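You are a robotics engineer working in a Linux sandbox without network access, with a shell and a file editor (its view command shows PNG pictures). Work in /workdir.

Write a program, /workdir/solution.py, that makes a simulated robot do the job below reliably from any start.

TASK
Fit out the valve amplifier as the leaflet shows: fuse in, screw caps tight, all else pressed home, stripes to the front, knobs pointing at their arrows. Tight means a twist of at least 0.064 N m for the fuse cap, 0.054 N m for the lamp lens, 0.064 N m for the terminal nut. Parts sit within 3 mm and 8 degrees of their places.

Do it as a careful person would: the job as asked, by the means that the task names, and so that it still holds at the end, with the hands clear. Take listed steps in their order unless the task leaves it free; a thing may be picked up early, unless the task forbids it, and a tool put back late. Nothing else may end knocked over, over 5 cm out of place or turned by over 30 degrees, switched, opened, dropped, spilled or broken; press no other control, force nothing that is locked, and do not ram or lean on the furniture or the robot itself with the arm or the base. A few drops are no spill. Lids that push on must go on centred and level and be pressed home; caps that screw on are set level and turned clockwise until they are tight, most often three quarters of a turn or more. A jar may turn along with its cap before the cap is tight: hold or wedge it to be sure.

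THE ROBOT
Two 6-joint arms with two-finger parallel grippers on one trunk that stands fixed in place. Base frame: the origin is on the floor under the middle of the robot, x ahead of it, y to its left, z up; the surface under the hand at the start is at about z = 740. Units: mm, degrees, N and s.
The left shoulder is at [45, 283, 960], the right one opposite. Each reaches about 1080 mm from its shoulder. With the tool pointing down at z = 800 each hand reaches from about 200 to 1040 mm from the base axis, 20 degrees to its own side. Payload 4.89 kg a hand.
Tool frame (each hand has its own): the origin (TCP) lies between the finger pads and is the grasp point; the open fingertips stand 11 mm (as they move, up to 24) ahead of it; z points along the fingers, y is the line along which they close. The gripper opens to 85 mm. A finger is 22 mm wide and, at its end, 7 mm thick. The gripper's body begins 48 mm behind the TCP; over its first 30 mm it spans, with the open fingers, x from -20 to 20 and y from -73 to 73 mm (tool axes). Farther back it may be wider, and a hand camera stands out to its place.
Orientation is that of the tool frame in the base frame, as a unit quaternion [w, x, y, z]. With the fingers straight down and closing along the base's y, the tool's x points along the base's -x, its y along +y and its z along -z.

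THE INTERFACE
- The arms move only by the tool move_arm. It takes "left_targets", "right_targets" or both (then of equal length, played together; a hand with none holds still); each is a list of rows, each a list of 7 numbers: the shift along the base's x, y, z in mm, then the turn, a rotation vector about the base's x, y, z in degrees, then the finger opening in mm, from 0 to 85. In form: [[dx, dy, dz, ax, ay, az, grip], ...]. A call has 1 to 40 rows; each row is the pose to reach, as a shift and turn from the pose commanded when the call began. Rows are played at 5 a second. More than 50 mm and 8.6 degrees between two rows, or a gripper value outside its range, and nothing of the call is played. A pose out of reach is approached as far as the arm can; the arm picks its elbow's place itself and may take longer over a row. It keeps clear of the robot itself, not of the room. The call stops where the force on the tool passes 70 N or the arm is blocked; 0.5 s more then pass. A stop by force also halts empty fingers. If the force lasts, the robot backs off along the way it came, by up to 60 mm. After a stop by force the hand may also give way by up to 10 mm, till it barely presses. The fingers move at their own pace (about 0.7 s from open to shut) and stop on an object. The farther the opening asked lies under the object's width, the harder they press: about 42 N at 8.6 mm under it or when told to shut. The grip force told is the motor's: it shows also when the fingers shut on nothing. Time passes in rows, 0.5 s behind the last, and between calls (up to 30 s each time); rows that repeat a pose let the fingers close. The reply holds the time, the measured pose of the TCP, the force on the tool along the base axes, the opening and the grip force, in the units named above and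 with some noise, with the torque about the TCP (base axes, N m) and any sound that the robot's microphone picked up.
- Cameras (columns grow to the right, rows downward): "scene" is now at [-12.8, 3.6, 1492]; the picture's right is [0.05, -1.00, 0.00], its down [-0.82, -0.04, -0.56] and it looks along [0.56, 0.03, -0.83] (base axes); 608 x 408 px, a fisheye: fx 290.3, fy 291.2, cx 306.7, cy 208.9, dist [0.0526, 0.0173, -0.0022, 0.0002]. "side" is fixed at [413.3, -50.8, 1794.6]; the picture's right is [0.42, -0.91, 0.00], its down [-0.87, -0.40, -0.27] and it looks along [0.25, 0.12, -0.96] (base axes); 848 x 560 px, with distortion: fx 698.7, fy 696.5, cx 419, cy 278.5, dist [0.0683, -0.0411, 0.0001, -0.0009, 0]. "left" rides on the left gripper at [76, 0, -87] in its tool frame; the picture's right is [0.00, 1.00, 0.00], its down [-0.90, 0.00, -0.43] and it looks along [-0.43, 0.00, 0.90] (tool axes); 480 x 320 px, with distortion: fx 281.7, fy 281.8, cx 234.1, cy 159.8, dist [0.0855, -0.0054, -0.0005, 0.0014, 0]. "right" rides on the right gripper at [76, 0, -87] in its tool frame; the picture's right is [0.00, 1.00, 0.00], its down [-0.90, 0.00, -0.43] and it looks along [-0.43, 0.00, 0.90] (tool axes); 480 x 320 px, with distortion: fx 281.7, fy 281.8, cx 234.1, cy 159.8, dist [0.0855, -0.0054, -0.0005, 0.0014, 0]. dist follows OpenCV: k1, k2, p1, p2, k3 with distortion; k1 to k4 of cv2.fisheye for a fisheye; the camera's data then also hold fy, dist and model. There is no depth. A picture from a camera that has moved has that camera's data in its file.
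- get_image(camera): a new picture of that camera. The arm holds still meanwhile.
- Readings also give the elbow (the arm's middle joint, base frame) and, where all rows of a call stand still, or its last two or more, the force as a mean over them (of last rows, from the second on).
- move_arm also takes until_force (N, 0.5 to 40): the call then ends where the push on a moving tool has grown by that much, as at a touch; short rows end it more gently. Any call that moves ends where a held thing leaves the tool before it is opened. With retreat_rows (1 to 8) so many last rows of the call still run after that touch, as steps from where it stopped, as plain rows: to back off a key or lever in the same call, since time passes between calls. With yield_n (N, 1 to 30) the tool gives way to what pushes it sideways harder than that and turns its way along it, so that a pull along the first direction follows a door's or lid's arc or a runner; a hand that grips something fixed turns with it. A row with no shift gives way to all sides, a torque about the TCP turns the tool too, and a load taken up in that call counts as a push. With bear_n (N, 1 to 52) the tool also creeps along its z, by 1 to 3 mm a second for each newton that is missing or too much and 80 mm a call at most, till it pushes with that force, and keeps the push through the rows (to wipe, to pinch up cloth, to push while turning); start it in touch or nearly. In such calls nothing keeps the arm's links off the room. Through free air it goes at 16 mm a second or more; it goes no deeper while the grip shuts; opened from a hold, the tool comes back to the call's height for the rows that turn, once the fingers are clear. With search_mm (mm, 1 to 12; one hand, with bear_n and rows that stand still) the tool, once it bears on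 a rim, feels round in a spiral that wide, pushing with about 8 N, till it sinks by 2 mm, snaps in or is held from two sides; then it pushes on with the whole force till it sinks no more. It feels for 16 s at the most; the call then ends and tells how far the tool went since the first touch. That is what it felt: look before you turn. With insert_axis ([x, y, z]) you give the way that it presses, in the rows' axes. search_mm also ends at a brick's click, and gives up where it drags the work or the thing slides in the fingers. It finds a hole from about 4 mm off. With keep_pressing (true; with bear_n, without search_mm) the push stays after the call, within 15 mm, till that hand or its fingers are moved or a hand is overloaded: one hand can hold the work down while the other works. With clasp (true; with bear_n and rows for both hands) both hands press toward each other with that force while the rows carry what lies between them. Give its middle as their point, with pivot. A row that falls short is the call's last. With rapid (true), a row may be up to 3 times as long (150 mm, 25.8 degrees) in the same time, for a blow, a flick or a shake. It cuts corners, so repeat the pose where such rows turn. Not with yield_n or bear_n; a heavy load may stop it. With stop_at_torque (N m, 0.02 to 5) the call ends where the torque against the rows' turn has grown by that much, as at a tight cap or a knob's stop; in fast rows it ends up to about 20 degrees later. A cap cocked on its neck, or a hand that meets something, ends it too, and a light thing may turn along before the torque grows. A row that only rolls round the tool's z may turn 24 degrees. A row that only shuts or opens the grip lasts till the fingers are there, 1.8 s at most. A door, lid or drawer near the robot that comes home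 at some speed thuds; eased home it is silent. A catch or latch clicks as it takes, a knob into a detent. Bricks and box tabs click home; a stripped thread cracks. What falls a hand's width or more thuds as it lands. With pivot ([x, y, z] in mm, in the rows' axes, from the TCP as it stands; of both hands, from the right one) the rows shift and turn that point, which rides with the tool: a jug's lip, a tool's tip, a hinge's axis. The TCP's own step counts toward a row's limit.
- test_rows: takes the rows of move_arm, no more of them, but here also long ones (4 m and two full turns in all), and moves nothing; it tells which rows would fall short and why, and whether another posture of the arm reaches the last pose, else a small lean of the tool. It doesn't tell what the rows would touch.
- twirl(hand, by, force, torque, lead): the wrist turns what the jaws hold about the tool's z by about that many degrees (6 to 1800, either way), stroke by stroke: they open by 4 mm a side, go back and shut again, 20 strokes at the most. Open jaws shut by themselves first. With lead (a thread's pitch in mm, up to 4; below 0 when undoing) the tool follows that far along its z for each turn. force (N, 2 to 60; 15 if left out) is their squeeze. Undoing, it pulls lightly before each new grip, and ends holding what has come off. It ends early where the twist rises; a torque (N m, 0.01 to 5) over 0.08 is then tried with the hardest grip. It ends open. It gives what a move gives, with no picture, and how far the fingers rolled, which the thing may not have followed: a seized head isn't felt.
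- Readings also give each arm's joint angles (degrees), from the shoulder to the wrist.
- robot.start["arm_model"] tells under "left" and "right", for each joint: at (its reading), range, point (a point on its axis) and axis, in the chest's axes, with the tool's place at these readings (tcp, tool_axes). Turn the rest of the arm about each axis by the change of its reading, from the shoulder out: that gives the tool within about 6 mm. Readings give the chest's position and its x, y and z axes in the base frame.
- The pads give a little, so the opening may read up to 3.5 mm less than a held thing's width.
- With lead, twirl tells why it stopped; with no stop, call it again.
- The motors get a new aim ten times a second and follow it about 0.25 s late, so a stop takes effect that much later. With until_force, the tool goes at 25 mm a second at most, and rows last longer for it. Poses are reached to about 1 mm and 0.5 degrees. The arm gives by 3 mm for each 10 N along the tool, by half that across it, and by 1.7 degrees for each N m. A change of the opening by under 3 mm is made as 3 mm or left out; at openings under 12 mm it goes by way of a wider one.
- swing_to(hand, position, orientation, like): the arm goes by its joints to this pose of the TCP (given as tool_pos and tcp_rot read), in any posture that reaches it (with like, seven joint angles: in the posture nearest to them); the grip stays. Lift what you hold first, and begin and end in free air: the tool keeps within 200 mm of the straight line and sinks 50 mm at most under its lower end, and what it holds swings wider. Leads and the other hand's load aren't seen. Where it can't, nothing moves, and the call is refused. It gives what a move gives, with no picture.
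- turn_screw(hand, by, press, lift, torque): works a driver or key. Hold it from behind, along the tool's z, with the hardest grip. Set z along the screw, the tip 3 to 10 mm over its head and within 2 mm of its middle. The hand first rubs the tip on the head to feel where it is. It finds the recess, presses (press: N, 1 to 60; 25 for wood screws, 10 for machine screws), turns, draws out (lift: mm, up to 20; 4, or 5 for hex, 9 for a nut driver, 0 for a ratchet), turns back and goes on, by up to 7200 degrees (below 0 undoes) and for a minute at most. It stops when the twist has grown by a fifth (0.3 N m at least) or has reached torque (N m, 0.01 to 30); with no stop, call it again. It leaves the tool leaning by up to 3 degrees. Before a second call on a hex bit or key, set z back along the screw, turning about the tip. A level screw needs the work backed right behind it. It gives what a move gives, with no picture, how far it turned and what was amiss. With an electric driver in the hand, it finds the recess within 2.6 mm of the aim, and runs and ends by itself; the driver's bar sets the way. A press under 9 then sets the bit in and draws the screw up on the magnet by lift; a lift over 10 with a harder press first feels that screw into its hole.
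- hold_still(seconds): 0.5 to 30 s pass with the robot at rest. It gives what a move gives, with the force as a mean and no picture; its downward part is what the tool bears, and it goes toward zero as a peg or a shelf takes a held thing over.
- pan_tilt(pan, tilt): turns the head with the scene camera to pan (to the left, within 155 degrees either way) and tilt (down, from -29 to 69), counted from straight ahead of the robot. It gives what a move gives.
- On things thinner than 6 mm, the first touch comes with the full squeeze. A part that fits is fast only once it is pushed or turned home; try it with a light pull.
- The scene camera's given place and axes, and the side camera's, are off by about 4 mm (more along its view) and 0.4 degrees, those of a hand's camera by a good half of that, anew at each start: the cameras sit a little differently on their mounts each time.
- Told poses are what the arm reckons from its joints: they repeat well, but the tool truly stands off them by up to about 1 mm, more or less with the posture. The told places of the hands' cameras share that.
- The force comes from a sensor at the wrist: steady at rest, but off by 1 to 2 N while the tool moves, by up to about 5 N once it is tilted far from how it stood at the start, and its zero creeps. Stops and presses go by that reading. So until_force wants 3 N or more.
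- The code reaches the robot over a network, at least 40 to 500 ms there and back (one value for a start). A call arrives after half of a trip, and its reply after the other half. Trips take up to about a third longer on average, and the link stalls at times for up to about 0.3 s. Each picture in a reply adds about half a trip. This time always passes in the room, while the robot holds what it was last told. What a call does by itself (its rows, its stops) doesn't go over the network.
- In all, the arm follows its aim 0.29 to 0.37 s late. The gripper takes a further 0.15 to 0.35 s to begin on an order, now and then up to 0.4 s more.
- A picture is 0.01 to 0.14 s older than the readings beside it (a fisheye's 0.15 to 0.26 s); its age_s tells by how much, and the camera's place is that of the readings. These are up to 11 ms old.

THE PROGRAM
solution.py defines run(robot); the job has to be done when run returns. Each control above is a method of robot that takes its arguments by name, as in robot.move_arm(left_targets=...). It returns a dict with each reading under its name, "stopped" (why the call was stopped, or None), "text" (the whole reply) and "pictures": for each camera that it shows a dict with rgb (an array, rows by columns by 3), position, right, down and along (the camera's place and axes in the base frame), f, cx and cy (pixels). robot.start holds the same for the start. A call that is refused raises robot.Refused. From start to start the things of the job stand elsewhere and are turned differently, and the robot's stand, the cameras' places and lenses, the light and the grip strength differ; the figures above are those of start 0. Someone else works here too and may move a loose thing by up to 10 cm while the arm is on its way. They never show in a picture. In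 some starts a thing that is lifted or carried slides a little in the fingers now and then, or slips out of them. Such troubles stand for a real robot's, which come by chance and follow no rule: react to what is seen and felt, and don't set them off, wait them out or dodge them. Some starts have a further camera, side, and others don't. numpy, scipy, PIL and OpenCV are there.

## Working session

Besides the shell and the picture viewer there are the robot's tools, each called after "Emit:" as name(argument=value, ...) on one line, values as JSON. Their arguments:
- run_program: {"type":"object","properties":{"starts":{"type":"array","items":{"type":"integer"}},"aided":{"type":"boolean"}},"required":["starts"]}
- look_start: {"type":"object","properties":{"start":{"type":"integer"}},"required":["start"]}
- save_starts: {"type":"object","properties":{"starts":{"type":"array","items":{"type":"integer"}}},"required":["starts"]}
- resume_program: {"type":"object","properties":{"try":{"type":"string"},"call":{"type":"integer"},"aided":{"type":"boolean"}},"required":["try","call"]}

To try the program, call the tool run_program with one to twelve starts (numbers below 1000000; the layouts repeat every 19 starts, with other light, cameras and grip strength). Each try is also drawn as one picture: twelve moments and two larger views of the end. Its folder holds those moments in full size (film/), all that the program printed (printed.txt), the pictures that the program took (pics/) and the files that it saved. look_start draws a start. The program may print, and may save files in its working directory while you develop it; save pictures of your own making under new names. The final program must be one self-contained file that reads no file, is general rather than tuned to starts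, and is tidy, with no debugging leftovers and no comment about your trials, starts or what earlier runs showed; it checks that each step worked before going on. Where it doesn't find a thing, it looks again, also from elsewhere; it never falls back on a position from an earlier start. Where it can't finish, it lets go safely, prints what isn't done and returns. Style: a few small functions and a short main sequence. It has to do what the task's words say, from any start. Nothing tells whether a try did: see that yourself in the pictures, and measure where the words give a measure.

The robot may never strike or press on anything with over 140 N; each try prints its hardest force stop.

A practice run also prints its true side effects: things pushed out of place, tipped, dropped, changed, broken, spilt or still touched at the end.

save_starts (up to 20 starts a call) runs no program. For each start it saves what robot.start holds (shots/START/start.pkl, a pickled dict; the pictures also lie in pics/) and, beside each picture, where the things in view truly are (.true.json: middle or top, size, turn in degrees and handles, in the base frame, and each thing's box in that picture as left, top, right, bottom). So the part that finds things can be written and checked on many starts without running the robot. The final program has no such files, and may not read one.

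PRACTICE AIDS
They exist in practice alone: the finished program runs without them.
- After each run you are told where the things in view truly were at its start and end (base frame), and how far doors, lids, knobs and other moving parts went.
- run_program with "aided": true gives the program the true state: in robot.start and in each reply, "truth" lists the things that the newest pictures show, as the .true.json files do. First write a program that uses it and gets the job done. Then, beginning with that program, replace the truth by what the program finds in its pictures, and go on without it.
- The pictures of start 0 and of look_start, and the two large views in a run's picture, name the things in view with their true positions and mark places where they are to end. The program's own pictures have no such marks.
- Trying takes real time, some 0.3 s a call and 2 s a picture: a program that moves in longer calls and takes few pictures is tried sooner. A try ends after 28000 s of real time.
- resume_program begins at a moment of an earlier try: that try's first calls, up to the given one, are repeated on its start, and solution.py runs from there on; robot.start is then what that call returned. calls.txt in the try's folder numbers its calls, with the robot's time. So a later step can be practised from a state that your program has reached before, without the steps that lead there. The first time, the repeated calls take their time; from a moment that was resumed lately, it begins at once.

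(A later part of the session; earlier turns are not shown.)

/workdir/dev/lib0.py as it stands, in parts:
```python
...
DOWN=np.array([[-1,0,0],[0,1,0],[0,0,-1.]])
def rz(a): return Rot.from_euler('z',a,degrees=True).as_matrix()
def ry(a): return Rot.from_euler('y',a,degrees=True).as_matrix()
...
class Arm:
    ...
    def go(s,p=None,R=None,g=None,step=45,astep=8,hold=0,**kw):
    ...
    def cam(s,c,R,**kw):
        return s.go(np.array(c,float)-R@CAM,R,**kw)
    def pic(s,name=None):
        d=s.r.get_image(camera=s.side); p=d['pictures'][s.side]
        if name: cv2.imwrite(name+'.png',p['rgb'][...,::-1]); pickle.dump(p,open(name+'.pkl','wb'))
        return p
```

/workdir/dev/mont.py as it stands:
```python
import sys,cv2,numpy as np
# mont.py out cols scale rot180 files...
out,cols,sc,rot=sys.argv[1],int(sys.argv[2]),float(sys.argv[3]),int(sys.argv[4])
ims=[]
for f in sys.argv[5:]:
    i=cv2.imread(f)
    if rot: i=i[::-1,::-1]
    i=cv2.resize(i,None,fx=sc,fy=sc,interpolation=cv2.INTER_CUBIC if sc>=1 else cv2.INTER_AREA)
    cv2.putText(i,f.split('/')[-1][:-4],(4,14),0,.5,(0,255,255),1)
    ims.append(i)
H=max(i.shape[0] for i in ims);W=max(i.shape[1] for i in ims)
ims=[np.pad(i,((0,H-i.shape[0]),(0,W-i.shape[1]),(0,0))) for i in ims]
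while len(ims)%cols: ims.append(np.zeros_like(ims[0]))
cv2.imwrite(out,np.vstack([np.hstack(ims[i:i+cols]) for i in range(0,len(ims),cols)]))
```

View /workdir/pics/a.png

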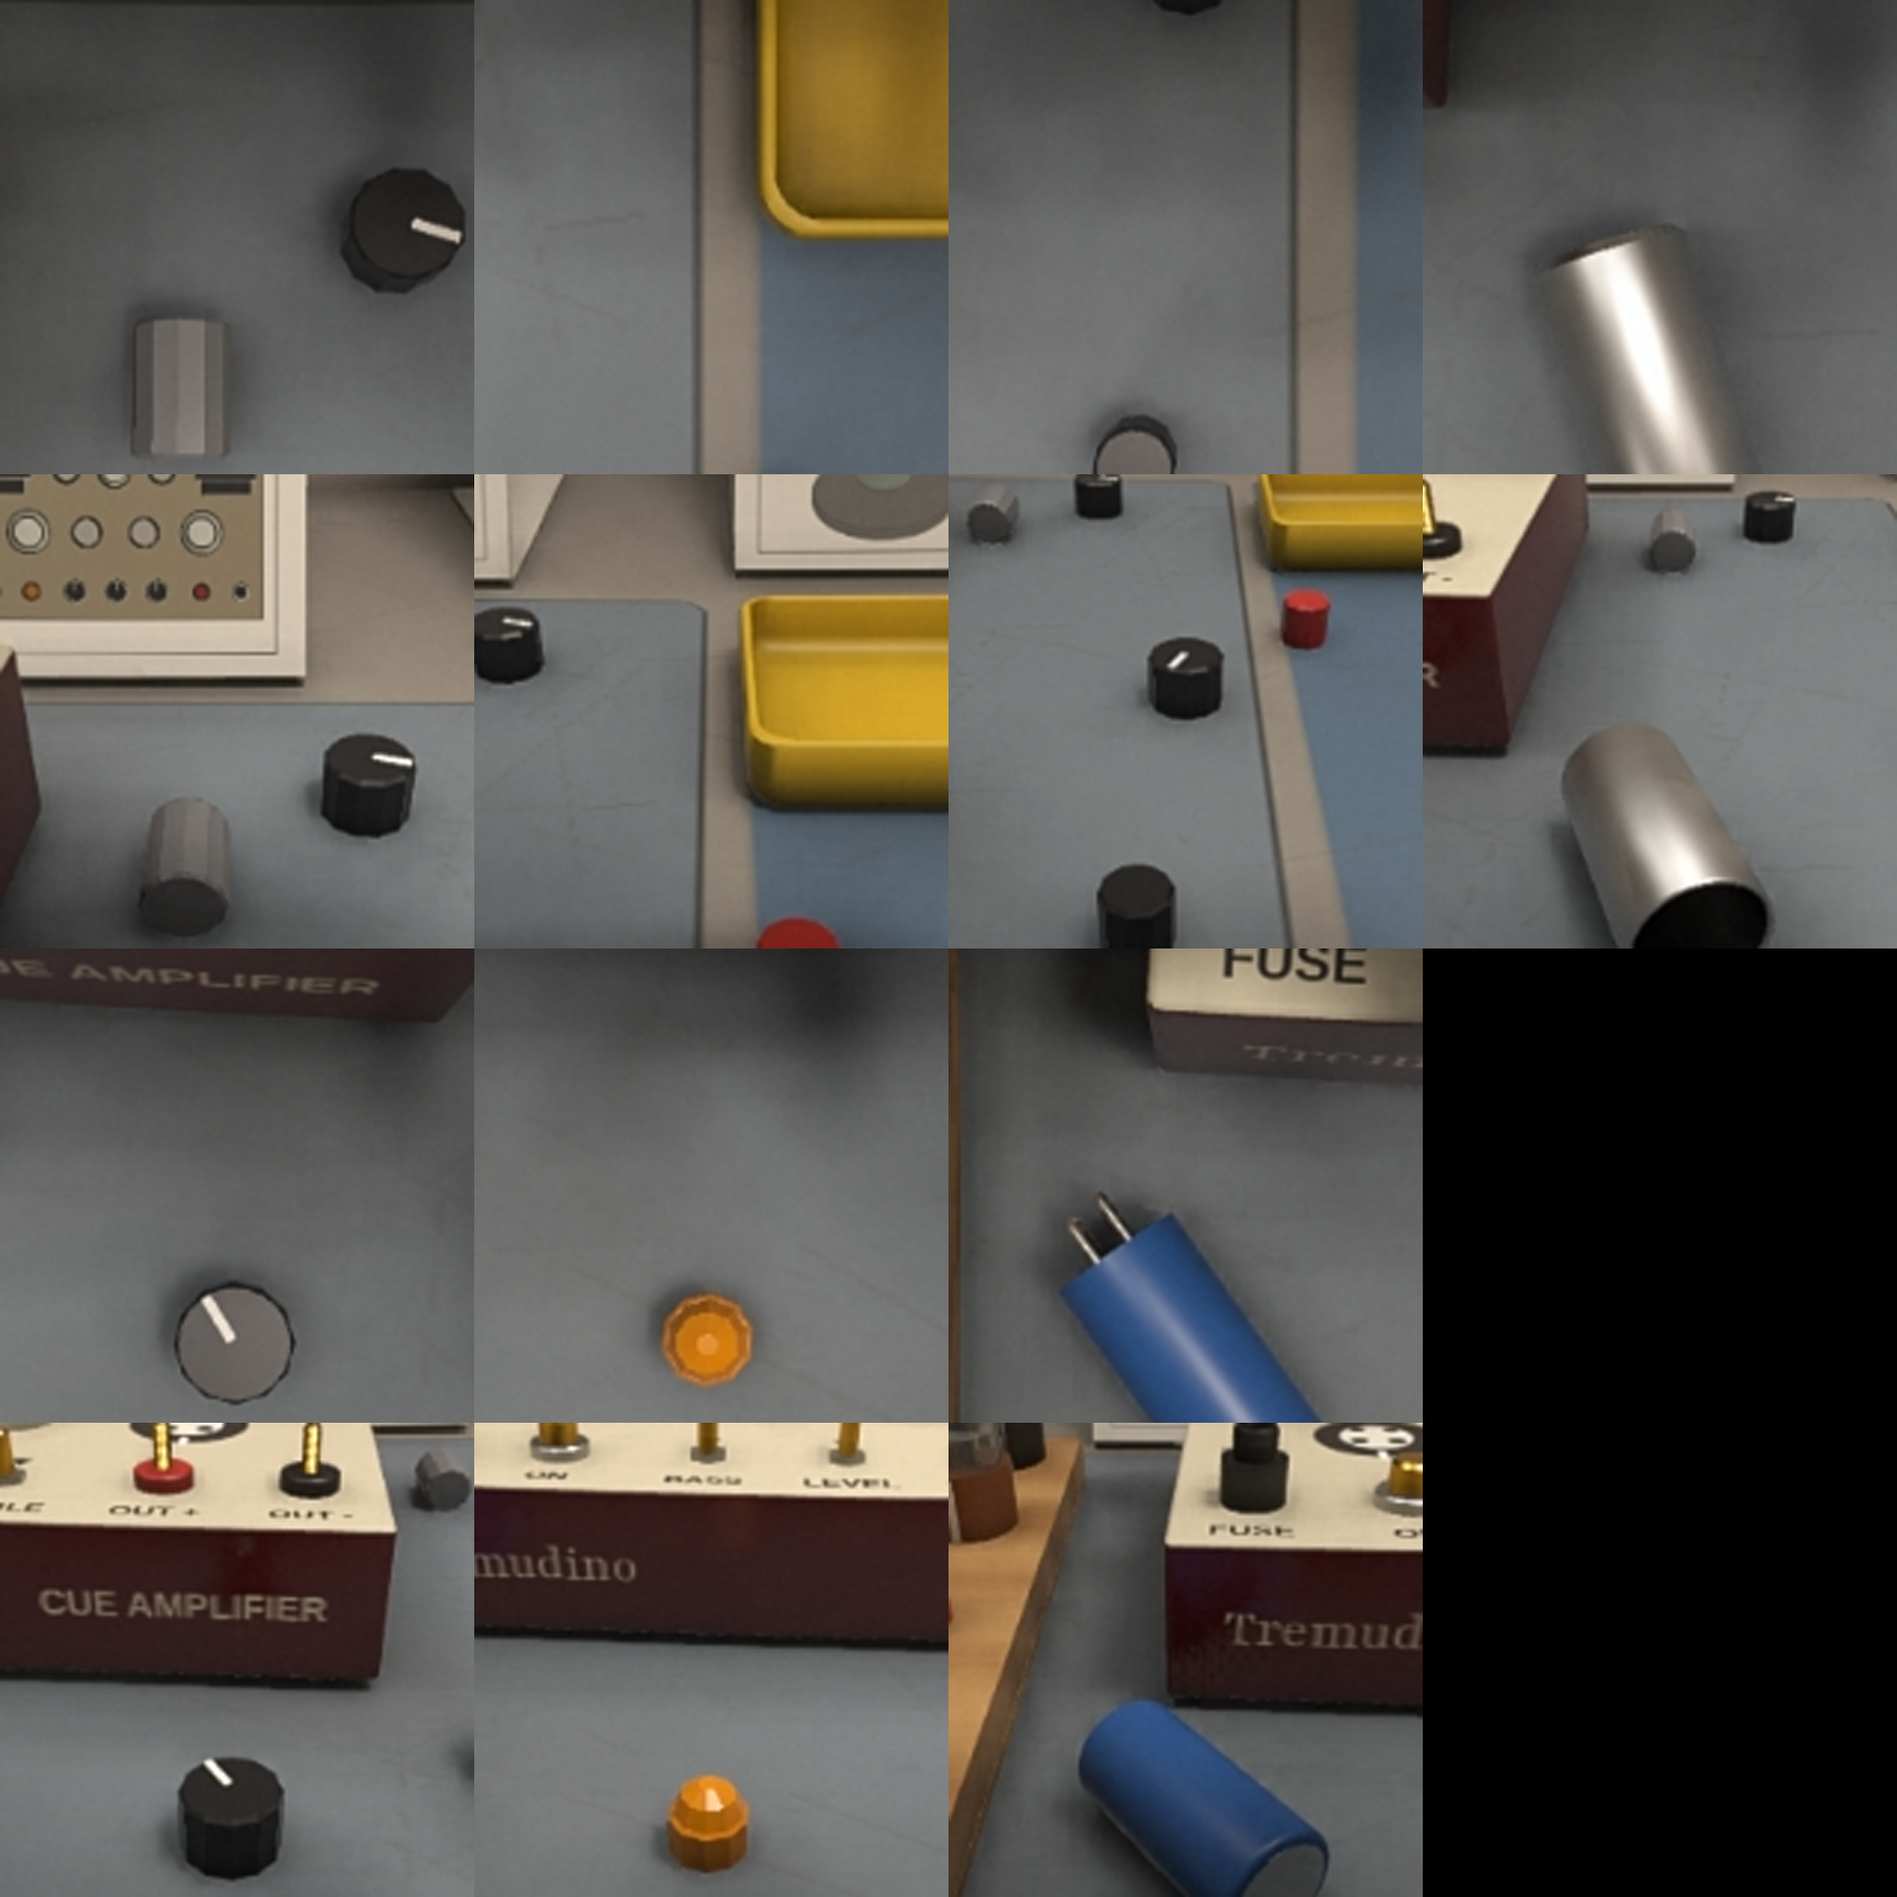

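View /workdir/pics/b.png

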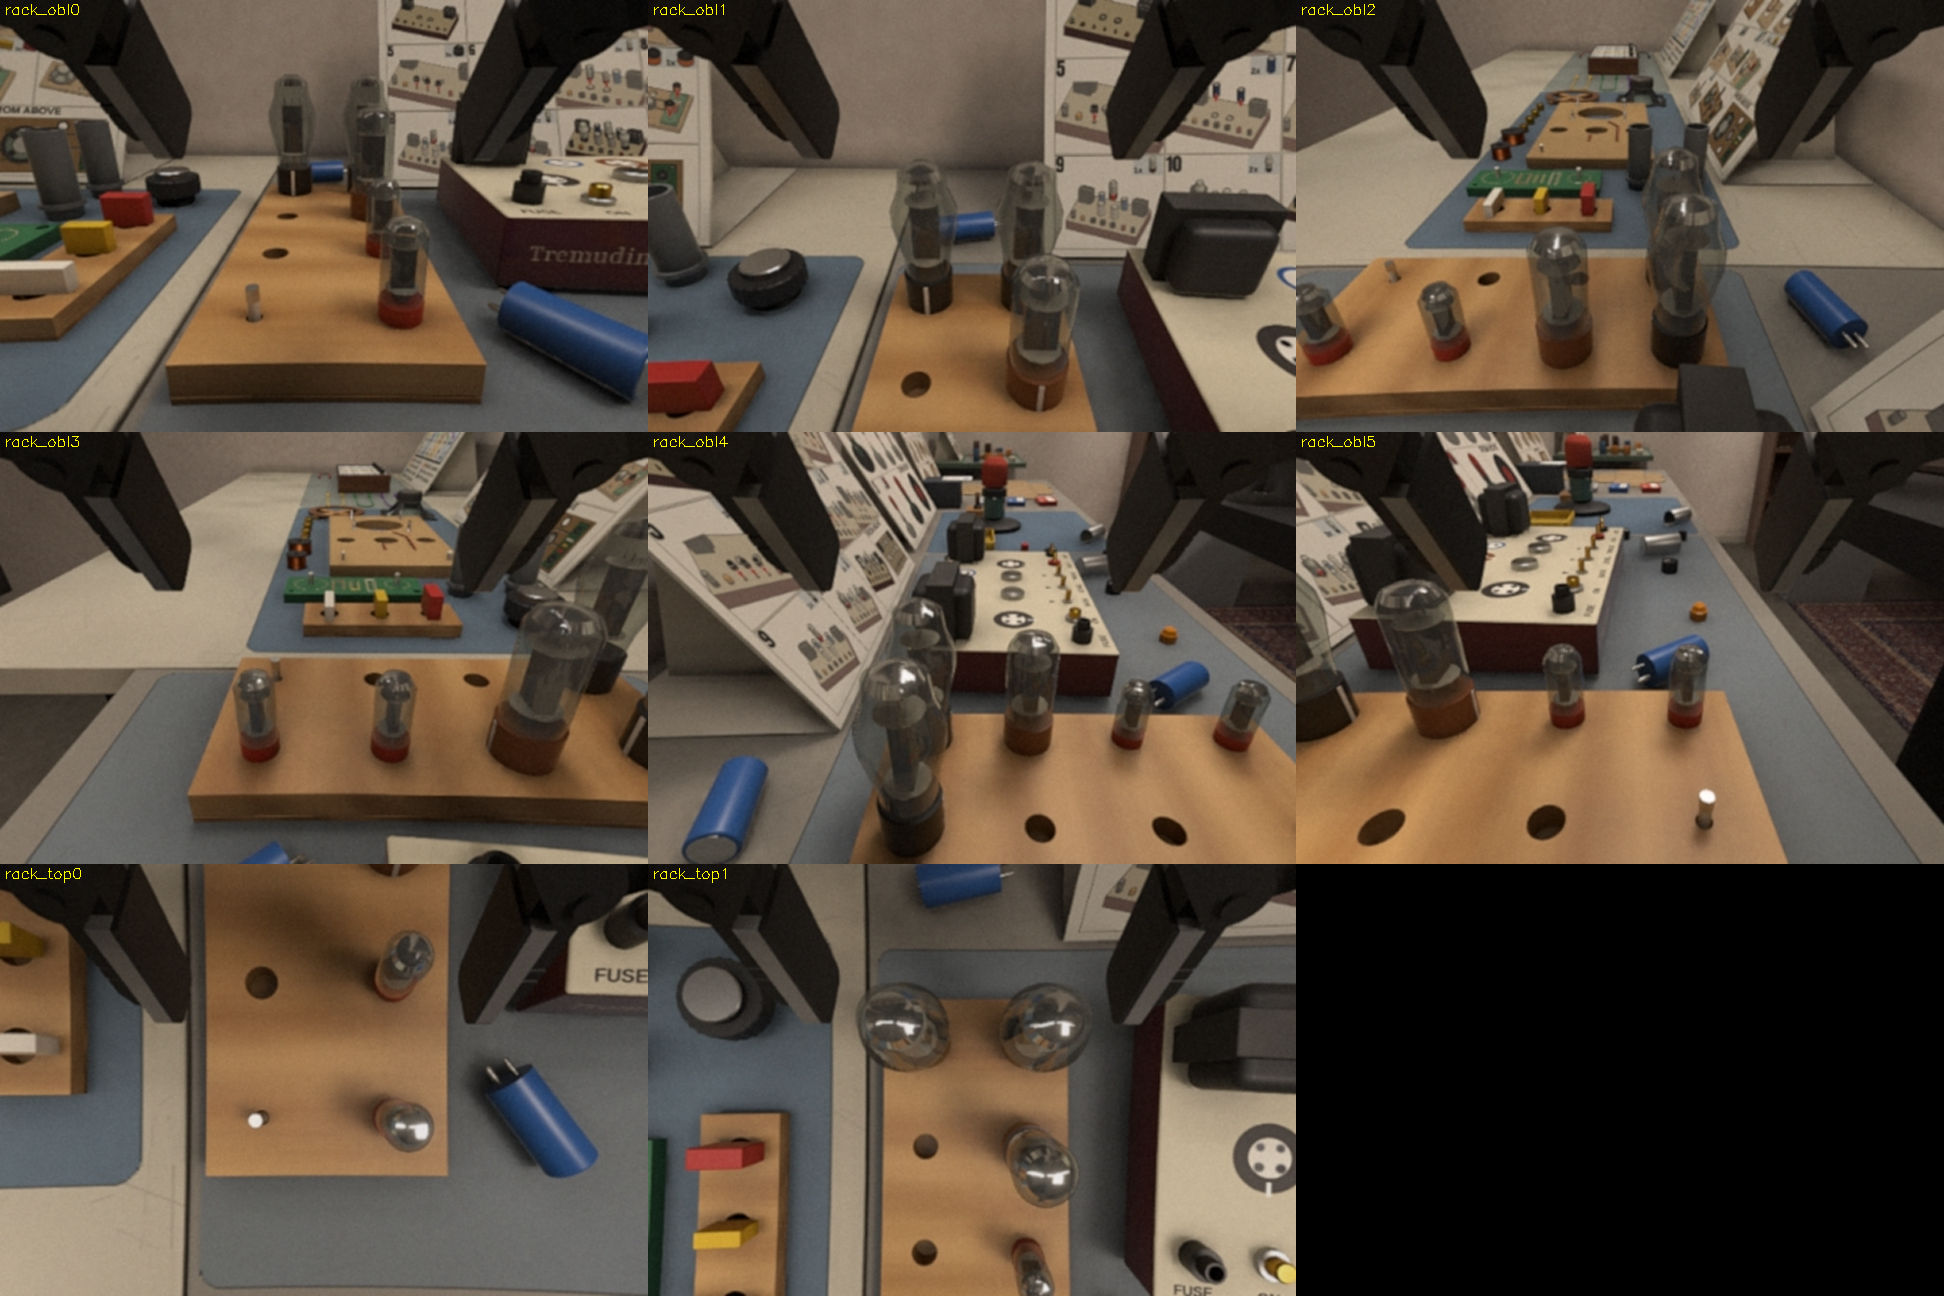

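```bash
cd /workdir; cat > dev/g0.py <<'E'
import numpy as np, cv2, pickle, json
def proj(p,P):
    d=np.asarray(P,float)-p['position']; c=d@np.array([p['right'],p['down'],p['along']]).T
    x,y=c[...,0]/c[...,2],c[...,1]/c[...,2]; r2=x*x+y*y; k=p['dist']
    if p['model']=='fisheye':
        r=np.sqrt(r2)+1e-9; t=np.arctan(r); s=t*(1+k[0]*t**2+k[1]*t**4+k[2]*t**6+k[3]*t**8)/r; x,y=x*s,y*s
    else:
        s=1+k[0]*r2+k[1]*r2**2+k[4]*r2**3
        x,y=x*s+2*k[2]*x*y+k[3]*(r2+2*x*x),y*s+k[2]*(r2+2*y*y)+2*k[3]*x*y
        x=np.where((r2>1.6)|(c[...,2]<0),9,x)
    return np.stack([x*p['f']+p['cx'],y*p['fy']+p['cy']],-1)
def ortho(p,x0,x1,y0,y1,z,s=1):
    X,Y=np.meshgrid(np.arange(x1,x0,-s),np.arange(y1,y0,-s),indexing='ij')
    uv=proj(p,np.stack([X,Y,X*0+z],-1)).astype(np.float32)
    return cv2.remap(np.ascontiguousarray(p['rgb'][...,::-1]),uv[...,0],uv[...,1],cv2.INTER_CUBIC)
E
python3 - <<'E'
import sys; sys.path.insert(0,'dev')
from g0 import *
from scipy.spatial.transform import Rotation as Rot
ims=[]
for s in range(19):
    d=pickle.load(open(f'shots/{s}/start.pkl','rb'))
    o=[]
    for h in('left','right'):
        p=d['pictures'][h]; q=d[h+'_tcp_rot']; R=Rot.from_quat([*q[1:],q[0]]).as_matrix()
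        o+=[((p['position']-d[h+'_tool_pos'])@R).round(1),(p['along']@R).round(3),p['f'],p['rgb'].shape[:2]]
    if s<8: print(s,*o,d['pictures']['left']['dist'][:2],d['pictures']['scene']['f'])
    ims.append(ortho(d['pictures']['side'],300,1100,-650,600,740,2.6))
ims.append(ims[0]*0)
cv2.imwrite('pics/a.png',np.vstack([np.hstack(ims[i:i+4]) for i in range(0,20,4)]))
E
```

```text
0 [ 75.8  -0.2 -86.7] [-0.429  0.     0.903] 281.7 (320, 480) [ 75.1   0.  -86.9] [-0.429  0.     0.903] 281.7 (320, 480) [ 0.0855 -0.0054] 290.3
1 [ 75.8  -0.2 -86.4] [-0.431  0.     0.902] 281.7 (320, 480) [ 75.4   0.5 -86.9] [-0.43   0.002  0.903] 281.7 (320, 480) [ 0.0855 -0.0054] 290.3
2 [ 75.2  -0.2 -86.6] [-0.43   0.     0.903] 281.7 (320, 480) [ 75.3   0.6 -86.8] [-0.431  0.     0.902] 281.7 (320, 480) [ 0.0855 -0.0054] 290.3
3 [ 76.3  -0.5 -86.6] [-0.431  0.     0.902] 281.7 (320, 480) [ 75.3  -0.7 -86.7] [-0.432  0.001  0.902] 281.7 (320, 480) [ 0.0855 -0.0054] 290.3
4 [ 75.   -0.2 -86.4] [-0.43  -0.     0.903] 281.7 (320, 480) [ 76.1   0.9 -86.5] [-0.431 -0.001  0.902] 281.7 (320, 480) [ 0.0855 -0.0054] 290.3
5 [ 75.8  -0.2 -86.8] [-0.43  -0.     0.903] 281.7 (320, 480) [ 75.   -0.5 -86.8] [-0.431  0.     0.902] 281.7 (320, 480) [ 0.0855 -0.0054] 290.3
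6 [ 75.8   0.3 -86.4] [-0.432  0.     0.902] 281.7 (320, 480) [ 76.4   0.1 -86.6] [-0.431  0.001  0.902] 281.7 (320, 480) [ 0.0855 -0.0054] 290.3
7 [ 75.1  -0.1 -86.5] [-0.43  -0.001  0.903] 281.7 (320, 480) [ 75.4   0.9 -86.6] [-0.43  -0.001  0.903] 281.7 (320, 480) [ 0.0855 -0.0054] 290.3
```

View /workdir/pics/a.png

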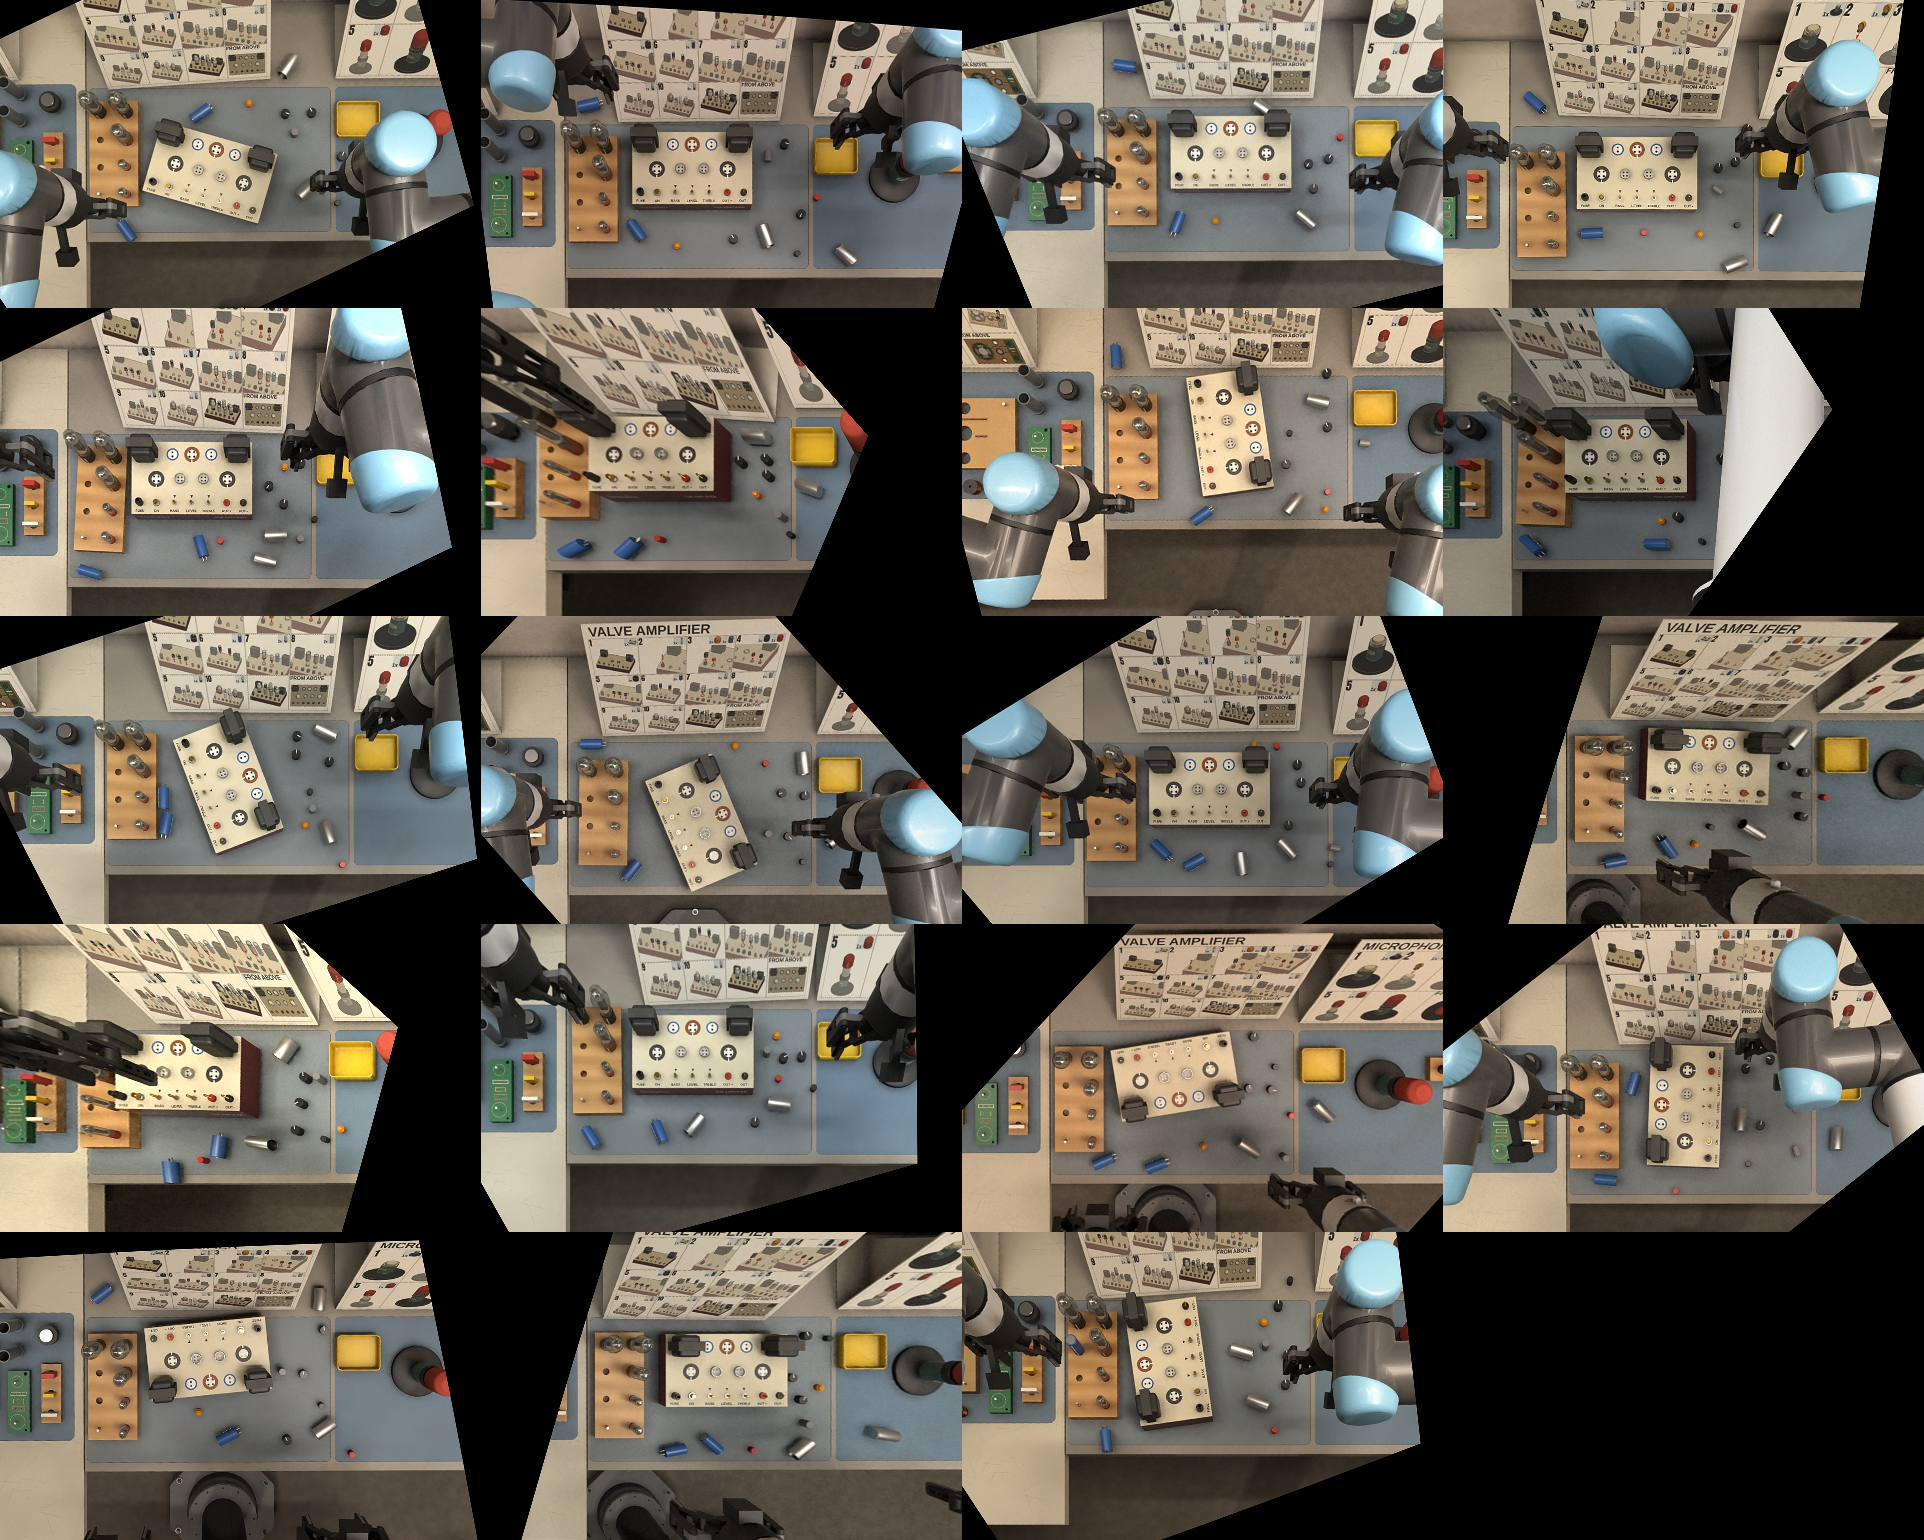

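```bash
cd /workdir; sed -i "s/p=d\['pictures'\]\[s.side\]/p=d['pictures'][s.side]; p['tcp']=d[s.side+'_tool_pos']; p['quat']=d[s.side+'_tcp_rot']; p['reply']={k:v for k,v in d.items() if k!='pictures'}/" dev/lib0.py; cat dev/lib0.py > solution.py; cat >> solution.py <<'E'
def run(robot):
    A=Arm(robot,'right')
    L=Arm(robot,'left')
    L.go([450,520,1100],DOWN)
    A.go([520,-100,1050],DOWN)
    def ring(A,c,h,lean,yaws,tag):
        for y in yaws:
            R=rz(y)@ry(lean)@DOWN
            A.go([c[0],c[1],h],R,hold=2); A.pic(f'{tag}_{y}')
    ring(A,[630,45],885,0,[0,60,120,180,90,30,-30,-90,-120,-60],'r_v')
    ring(A,[640,45],900,20,[0,90,180,90.1,-90],'r_l')
    A.go(A.p,DOWN)
    ring(A,[600,45],900,-20,[0],'r_m')
    A.go([450,-450,1100],DOWN)
    L.go([600,45,1000],DOWN)
    ring(L,[630,45],885,0,[0,60,120,30,-30,-90,-180,-120,-60],'l_v')
    ring(L,[640,45],900,20,[0,90,0.1,-90,-180,-90.1],'l_l')
    L.go([500,450,1050],DOWN)
    A.go([500,-50,950],DOWN)
    R=rz(-90)@ry(-(90-CAMTILT))@DOWN
    L.cam([500,280,1080],R)
    L.pic('g_side85'); A.go(g=20,hold=3); L.pic('g_side20')
    A.go(R=rz(90)@DOWN,hold=2); L.pic('g_front20'); A.pic('own20'); A.go(g=85,hold=3); L.pic('g_front85')
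    A.go(R=rz(-80)@DOWN); A.go(R=rz(-90)@DOWN,hold=2); L.pic('g_back85')
    for g in (50,35,6,0):
        A.go(g=g,hold=4); A.pic(f'own{g}')
    L.pic('g_back0')
    print(A.d['text'])
    for i in range(3): print(robot.hold_still(seconds=1)['right_moment'])
E
```

```text
(no output)
```

Emit:
run_program(starts=[1,20])

```text
start 1: the program crashed; ended at 7 s after 4 calls; force stops 0; side effects: none; picture: runs/006_start1/film.png
truly, at the start (base frame, mm): amplifier chassis middle [640.0, 45.0, 793.0], turned -90.0 degrees; cartridge fuse middle [495.0, 334.0, 760.0], turned 90.0 degrees; output valve middle [705.0, 266.0, 807.0], turned 90.0 degrees; output valve middle [705.0, 334.0, 807.0], turned 90.0 degrees; rectifier valve middle [635.0, 266.0, 796.0], turned 90.0 degrees; driver valve middle [495.0, 266.0, 780.0], turned 90.0 degrees; driver valve middle [565.0, 266.0, 780.0], turned 90.0 degrees; filter capacitor middle [819.0, 307.0, 754.0], turned 13.0 degrees; filter capacitor middle [498.0, 192.0, 754.0], turned 126.0 degrees; screening can middle [431.0, -351.0, 755.0], turned 48.0 degrees; screening can middle [480.0, -144.0, 755.0], turned -162.0 degrees; pointer knob middle [720.0, -194.0, 748.0], turned 161.0 degrees; pointer knob middle [538.0, -236.0, 748.0], turned 64.0 degrees; pointer knob middle [473.0, -61.0, 748.0], turned -59.0 degrees; fuse cap middle [687.0, -150.0, 749.0], turned -180.0 degrees; lamp lens middle [457.0, 87.0, 749.0], turned -166.0 degrees
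truly, at the end (base frame, mm): amplifier chassis middle [640.0, 45.0, 793.0], turned -90.0 degrees; cartridge fuse middle [495.0, 334.0, 760.0], turned 90.0 degrees; output valve middle [705.0, 266.0, 807.0], turned 90.0 degrees; output valve middle [705.0, 334.0, 807.0], turned 90.0 degrees; rectifier valve middle [635.0, 266.0, 796.0], turned 90.0 degrees; driver valve middle [495.0, 266.0, 780.0], turned 90.0 degrees; driver valve middle [565.0, 266.0, 780.0], turned 90.0 degrees; filter capacitor middle [819.0, 307.0, 754.0], turned 13.0 degrees; filter capacitor middle [498.0, 192.0, 754.0], turned 126.0 degrees; screening can middle [431.0, -351.0, 755.0], turned 48.0 degrees; screening can middle [480.0, -144.0, 755.0], turned -162.0 degrees; pointer knob middle [720.0, -194.0, 748.0], turned 161.0 degrees; pointer knob middle [538.0, -236.0, 748.0], turned 64.0 degrees; pointer knob middle [473.0, -61.0, 748.0], turned -59.0 degrees; fuse cap middle [687.0, -150.0, 749.0], turned -180.0 degrees; lamp lens middle [457.0, 87.0, 749.0], turned -166.0 degrees
Traceback (most recent call last):
  File "solution.py", line 41, in run
    ring(A,[630,45],885,0,[0,60,120,180,90,30,-30,-90,-120,-60],'r_v')
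    ~~~~^^^^^^^^^^^^^^^^^^^^^^^^^^^^^^^^^^^^^^^^^^^^^^^^^^^^^^^^^^^^^^
  File "solution.py", line 40, in ring
    A.go([c[0],c[1],h],R,hold=2); A.pic(f'{tag}_{y}')
                                  ~~~~~^^^^^^^^^^^^^^
  File "solution.py", line 29, in pic
    d=s.r.get_image(camera=s.side); p=d['pictures'][s.side]; p['tcp']=d[s.side+'_tool_pos']; p['quat']=d[s.side+'_tcp_rot']; p['reply']={k:v for k,v in d.items() if k!='pictures'}
                                                                      ~^^^^^^^^^^^^^^^^^^^^
KeyError: 'right_tool_pos'

start 20: the program crashed; ended at 7 s after 4 calls; force stops 0; side effects: none; picture: runs/006_start20/film.png
truly, at the start (base frame, mm): amplifier chassis middle [640.0, 45.0, 793.0], turned -90.0 degrees; cartridge fuse middle [495.0, 334.0, 760.0], turned 90.0 degrees; output valve middle [705.0, 266.0, 807.0], turned 90.0 degrees; output valve middle [705.0, 334.0, 807.0], turned 90.0 degrees; rectifier valve middle [635.0, 266.0, 796.0], turned 90.0 degrees; driver valve middle [495.0, 266.0, 780.0], turned 90.0 degrees; driver valve middle [565.0, 266.0, 780.0], turned 90.0 degrees; filter capacitor middle [819.0, 307.0, 754.0], turned 13.0 degrees; filter capacitor middle [498.0, 192.0, 754.0], turned 126.0 degrees; screening can middle [431.0, -351.0, 755.0], turned 48.0 degrees; screening can middle [480.0, -144.0, 755.0], turned -162.0 degrees; pointer knob middle [720.0, -194.0, 748.0], turned 161.0 degrees; pointer knob middle [538.0, -236.0, 748.0], turned 64.0 degrees; pointer knob middle [473.0, -61.0, 748.0], turned -59.0 degrees; fuse cap middle [687.0, -150.0, 749.0], turned -180.0 degrees; lamp lens middle [457.0, 87.0, 749.0], turned -166.0 degrees
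truly, at the end (base frame, mm): amplifier chassis middle [640.0, 45.0, 793.0], turned -90.0 degrees; cartridge fuse middle [495.0, 334.0, 760.0], turned 90.0 degrees; output valve middle [705.0, 266.0, 807.0], turned 90.0 degrees; output valve middle [705.0, 334.0, 807.0], turned 90.0 degrees; rectifier valve middle [635.0, 266.0, 796.0], turned 90.0 degrees; driver valve middle [495.0, 266.0, 780.0], turned 90.0 degrees; driver valve middle [565.0, 266.0, 780.0], turned 90.0 degrees; filter capacitor middle [819.0, 307.0, 754.0], turned 13.0 degrees; filter capacitor middle [498.0, 192.0, 754.0], turned 126.0 degrees; screening can middle [431.0, -351.0, 755.0], turned 48.0 degrees; screening can middle [480.0, -144.0, 755.0], turned -162.0 degrees; pointer knob middle [720.0, -194.0, 748.0], turned 161.0 degrees; pointer knob middle [538.0, -236.0, 748.0], turned 64.0 degrees; pointer knob middle [473.0, -61.0, 748.0], turned -59.0 degrees; fuse cap middle [687.0, -150.0, 749.0], turned -180.0 degrees; lamp lens middle [457.0, 87.0, 749.0], turned -166.0 degrees
Traceback (most recent call last):
  File "solution.py", line 41, in run
    ring(A,[630,45],885,0,[0,60,120,180,90,30,-30,-90,-120,-60],'r_v')
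    ~~~~^^^^^^^^^^^^^^^^^^^^^^^^^^^^^^^^^^^^^^^^^^^^^^^^^^^^^^^^^^^^^^
  File "solution.py", line 40, in ring
    A.go([c[0],c[1],h],R,hold=2); A.pic(f'{tag}_{y}')
                                  ~~~~~^^^^^^^^^^^^^^
  File "solution.py", line 29, in pic
    d=s.r.get_image(camera=s.side); p=d['pictures'][s.side]; p['tcp']=d[s.side+'_tool_pos']; p['quat']=d[s.side+'_tcp_rot']; p['reply']={k:v for k,v in d.items() if k!='pictures'}
                                                                      ~^^^^^^^^^^^^^^^^^^^^
KeyError: 'right_tool_pos'
```

```bash
cd /workdir; ls -ld --time-style=full-iso runs/*|tail -3
```

```text
drwxr-xr-x 4 agent agent 4096 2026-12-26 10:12:37.909625746 +0000 runs/005_start1
drwxr-xr-x 4 agent agent 4096 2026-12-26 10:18:59.237639683 +0000 runs/006_start1
drwxr-xr-x 4 agent agent 4096 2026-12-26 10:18:51.569639403 +0000 runs/006_start20
```

```bash
cd /workdir; sed -i "s/p\['tcp'\]=d\[s.side+'_tool_pos'\]; p\['quat'\]=d\[s.side+'_tcp_rot'\]; p\['reply'\]={k:v for k,v in d.items() if k!='pictures'}/p['tcp']=s.mp; p['R']=s.mR; p['cp']=s.p; p['cR']=s.R; p['gap']=s.gap; p['text']=d['text']/" dev/lib0.py solution.py
```

```text
(no output)
```

Emit:
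run_program(starts=[1,20], aided=true)

```text
start 1: the program ran to its end; ended at 142 s after 93 calls; force stops 3, the hardest at 93 N; side effects: none; picture: runs/007_start1/film.png
truly, at the start (base frame, mm): amplifier chassis middle [640.0, 45.0, 793.0], turned -90.0 degrees; cartridge fuse middle [495.0, 334.0, 760.0], turned 90.0 degrees; output valve middle [705.0, 266.0, 807.0], turned 90.0 degrees; output valve middle [705.0, 334.0, 807.0], turned 90.0 degrees; rectifier valve middle [635.0, 266.0, 796.0], turned 90.0 degrees; driver valve middle [495.0, 266.0, 780.0], turned 90.0 degrees; driver valve middle [565.0, 266.0, 780.0], turned 90.0 degrees; filter capacitor middle [819.0, 307.0, 754.0], turned 13.0 degrees; filter capacitor middle [498.0, 192.0, 754.0], turned 126.0 degrees; screening can middle [431.0, -351.0, 755.0], turned 48.0 degrees; screening can middle [480.0, -144.0, 755.0], turned -162.0 degrees; pointer knob middle [720.0, -194.0, 748.0], turned 161.0 degrees; pointer knob middle [538.0, -236.0, 748.0], turned 64.0 degrees; pointer knob middle [473.0, -61.0, 748.0], turned -59.0 degrees; fuse cap middle [687.0, -150.0, 749.0], turned -180.0 degrees; lamp lens middle [457.0, 87.0, 749.0], turned -166.0 degrees
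truly, at the end (base frame, mm): amplifier chassis middle [636.0, 40.0, 793.0], turned -89.0 degrees; cartridge fuse middle [496.0, 334.0, 760.0], turned 90.0 degrees; output valve middle [739.0, 209.0, 768.0], turned -100.0 degrees; output valve middle [706.0, 334.0, 807.0], turned 90.0 degrees; rectifier valve middle [650.0, 311.0, 776.0], turned -169.0 degrees; driver valve middle [496.0, 266.0, 780.0], turned 90.0 degrees; driver valve middle [566.0, 266.0, 780.0], turned 90.0 degrees; filter capacitor middle [819.0, 307.0, 754.0], turned 13.0 degrees; filter capacitor middle [498.0, 192.0, 754.0], turned 126.0 degrees; screening can middle [431.0, -351.0, 755.0], turned 48.0 degrees; screening can middle [480.0, -144.0, 755.0], turned -162.0 degrees; pointer knob middle [720.0, -194.0, 748.0], turned 161.0 degrees; pointer knob middle [538.0, -236.0, 748.0], turned 64.0 degrees; pointer knob middle [473.0, -61.0, 748.0], turned -59.0 degrees; fuse cap middle [687.0, -150.0, 749.0], turned -180.0 degrees; lamp lens middle [457.0, 87.0, 749.0], turned -166.0 degrees
STOP stopped in row 3 (right hand): the force on the tool passed its limit at 93 N (the readings are from after the stop) (hand on the other arm); the commanded pose is now the measured one
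STOP stopped in row 6 (right hand): the force on the tool passed its limit at 88 N (the readings are from after the stop) (hand on the other arm); the commanded pose is now the measured one
STOP stopped in row 8 (right hand): the force on the tool passed its limit at 76 N (the readings are from after the stop); the commanded pose is now the measured one
t: 137.1
left_tool_pos: [485.3, 169.4, 1178.5]
left_tcp_rot: [0.398, 0.718, 0.468, -0.328]
left_contact_force: [-1.1, 2.4, 0.1]
left_mean force: [-1.23, 2.4, -0.02]
left_moment: [-0.08, -0.06, 0.18]
left_finger_gap: 85.1
left_grip_force: 0.1
left_joint angles: [-12.5, -6.1, 0.0, 101.8, 64.4, 33.2, -143.4]
left_elbow: [17.0, 403.0, 1382.9]
right_tool_pos: [649.1, 242.5, 805.8]
right_tcp_rot: [0.004, 0.706, 0.708, 0.01]
right_contact_force: [-0.7, 0.3, -0.2]
right_mean force: [-0.43, 0.11, -0.27]
right_moment: [-0.04, -0.1, 0.0]
right_finger_gap: 0.0
right_grip_force: 29.1
right_joint angles: [39.8, 66.3, 0.0, 36.2, 103.6, 90.3, 129.6]
right_elbow: [355.0, -165.8, 1131.0]
right joints allow a turn about the tool's z of: [40.0, -300.0]
chest position: [-0.0, 0.1, 960.1]
chest axes: [[1.0, 0.0, 0.0], [0.0, 1.0, 0.0], [0.0, 0.0, 1.0]]
head pan, tilt: [14.7, 60.8]
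stops so far: 3, the hardest at 93 N
[0.0, -0.09, 0.0]
[-0.02, -0.03, 0.0]
[0.0, -0.12, 0.0]

start 20: the program ran to its end; ended at 134 s after 93 calls; force stops 4, the hardest at 91 N; side effects: none; picture: runs/007_start20/film.png
truly, at the start (base frame, mm): amplifier chassis middle [640.0, 45.0, 793.0], turned -90.0 degrees; cartridge fuse middle [495.0, 334.0, 760.0], turned 90.0 degrees; output valve middle [705.0, 266.0, 807.0], turned 90.0 degrees; output valve middle [705.0, 334.0, 807.0], turned 90.0 degrees; rectifier valve middle [635.0, 266.0, 796.0], turned 90.0 degrees; driver valve middle [495.0, 266.0, 780.0], turned 90.0 degrees; driver valve middle [565.0, 266.0, 780.0], turned 90.0 degrees; filter capacitor middle [819.0, 307.0, 754.0], turned 13.0 degrees; filter capacitor middle [498.0, 192.0, 754.0], turned 126.0 degrees; screening can middle [431.0, -351.0, 755.0], turned 48.0 degrees; screening can middle [480.0, -144.0, 755.0], turned -162.0 degrees; pointer knob middle [720.0, -194.0, 748.0], turned 161.0 degrees; pointer knob middle [538.0, -236.0, 748.0], turned 64.0 degrees; pointer knob middle [473.0, -61.0, 748.0], turned -59.0 degrees; fuse cap middle [687.0, -150.0, 749.0], turned -180.0 degrees; lamp lens middle [457.0, 87.0, 749.0], turned -166.0 degrees
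truly, at the end (base frame, mm): amplifier chassis middle [640.0, 45.0, 793.0], turned -90.0 degrees; cartridge fuse middle [495.0, 334.0, 760.0], turned 90.0 degrees; output valve middle [705.0, 266.0, 807.0], turned 90.0 degrees; output valve middle [705.0, 334.0, 807.0], turned 90.0 degrees; rectifier valve middle [650.0, 322.0, 777.0], turned 174.0 degrees; driver valve middle [495.0, 266.0, 780.0], turned 90.0 degrees; driver valve middle [565.0, 266.0, 780.0], turned 90.0 degrees; filter capacitor middle [819.0, 307.0, 754.0], turned 13.0 degrees; filter capacitor middle [498.0, 192.0, 754.0], turned 126.0 degrees; screening can middle [431.0, -351.0, 755.0], turned 48.0 degrees; screening can middle [480.0, -144.0, 755.0], turned -162.0 degrees; pointer knob middle [720.0, -194.0, 748.0], turned 161.0 degrees; pointer knob middle [538.0, -236.0, 748.0], turned 64.0 degrees; pointer knob middle [473.0, -61.0, 748.0], turned -59.0 degrees; fuse cap middle [687.0, -150.0, 749.0], turned -180.0 degrees; lamp lens middle [457.0, 87.0, 749.0], turned -166.0 degrees
STOP stopped in row 3 (right hand): the force on the tool passed its limit at 91 N (the readings are from after the stop) (hand on the other arm); the commanded pose is now the measured one
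STOP stopped in row 6 (right hand): the force on the tool passed its limit at 86 N (the readings are from after the stop) (hand on the other arm); the commanded pose is now the measured one
STOP stopped in row 8 (right hand): the force on the tool passed its limit at 70 N (the readings are from after the stop); the commanded pose is now the measured one
STOP stopped in row 4 (right hand): the force on the tool passed its limit at 70 N (the readings are from after the stop); the commanded pose is now the measured one
t: 129.3
left_tool_pos: [485.6, 168.7, 1178.8]
left_tcp_rot: [0.396, 0.72, 0.465, -0.33]
left_contact_force: [0.7, 0.3, -1.5]
left_mean force: [0.89, 0.0, -1.52]
left_moment: [-0.37, 0.01, -0.05]
left_finger_gap: 85.3
left_grip_force: 0.1
left_joint angles: [-12.2, -5.7, 0.0, 101.2, 63.7, 33.5, -144.0]
left_elbow: [20.0, 403.9, 1383.0]
right_tool_pos: [644.7, 211.3, 810.5]
right_tcp_rot: [-0.018, 0.964, 0.204, 0.17]
right_contact_force: [0.1, 0.2, -1.6]
right_mean force: [-0.18, 0.23, -1.5]
right_moment: [0.01, -0.07, -0.01]
right_finger_gap: 0.0
right_grip_force: 30.3
right_joint angles: [40.3, 54.6, 0.0, 66.0, 138.9, 97.3, -164.8]
right_elbow: [319.8, -191.0, 1206.0]
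right joints allow a turn about the tool's z of: [340.0, -10.0]
chest position: [-0.0, -0.1, 959.9]
chest axes: [[1.0, 0.0, 0.0], [0.0, 1.0, 0.0], [0.0, 0.0, 1.0]]
head pan, tilt: [-3.4, 45.3]
stops so far: 4, the hardest at 91 N
[-0.01, -0.09, -0.02]
[0.02, -0.06, -0.01]
[0.03, -0.1, -0.01]
```

```bash
cd /workdir; ls -ld --time-style=full-iso runs/*|tail -2; d=runs/007_start1; python3 dev/mont.py pics/a.png 4 1 1 $d/g_*.png $d/own*.png
```

```text
drwxr-xr-x 4 agent agent 4096 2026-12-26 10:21:56.733646171 +0000 runs/007_start1
drwxr-xr-x 4 agent agent 4096 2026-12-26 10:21:57.757646208 +0000 runs/007_start20
```

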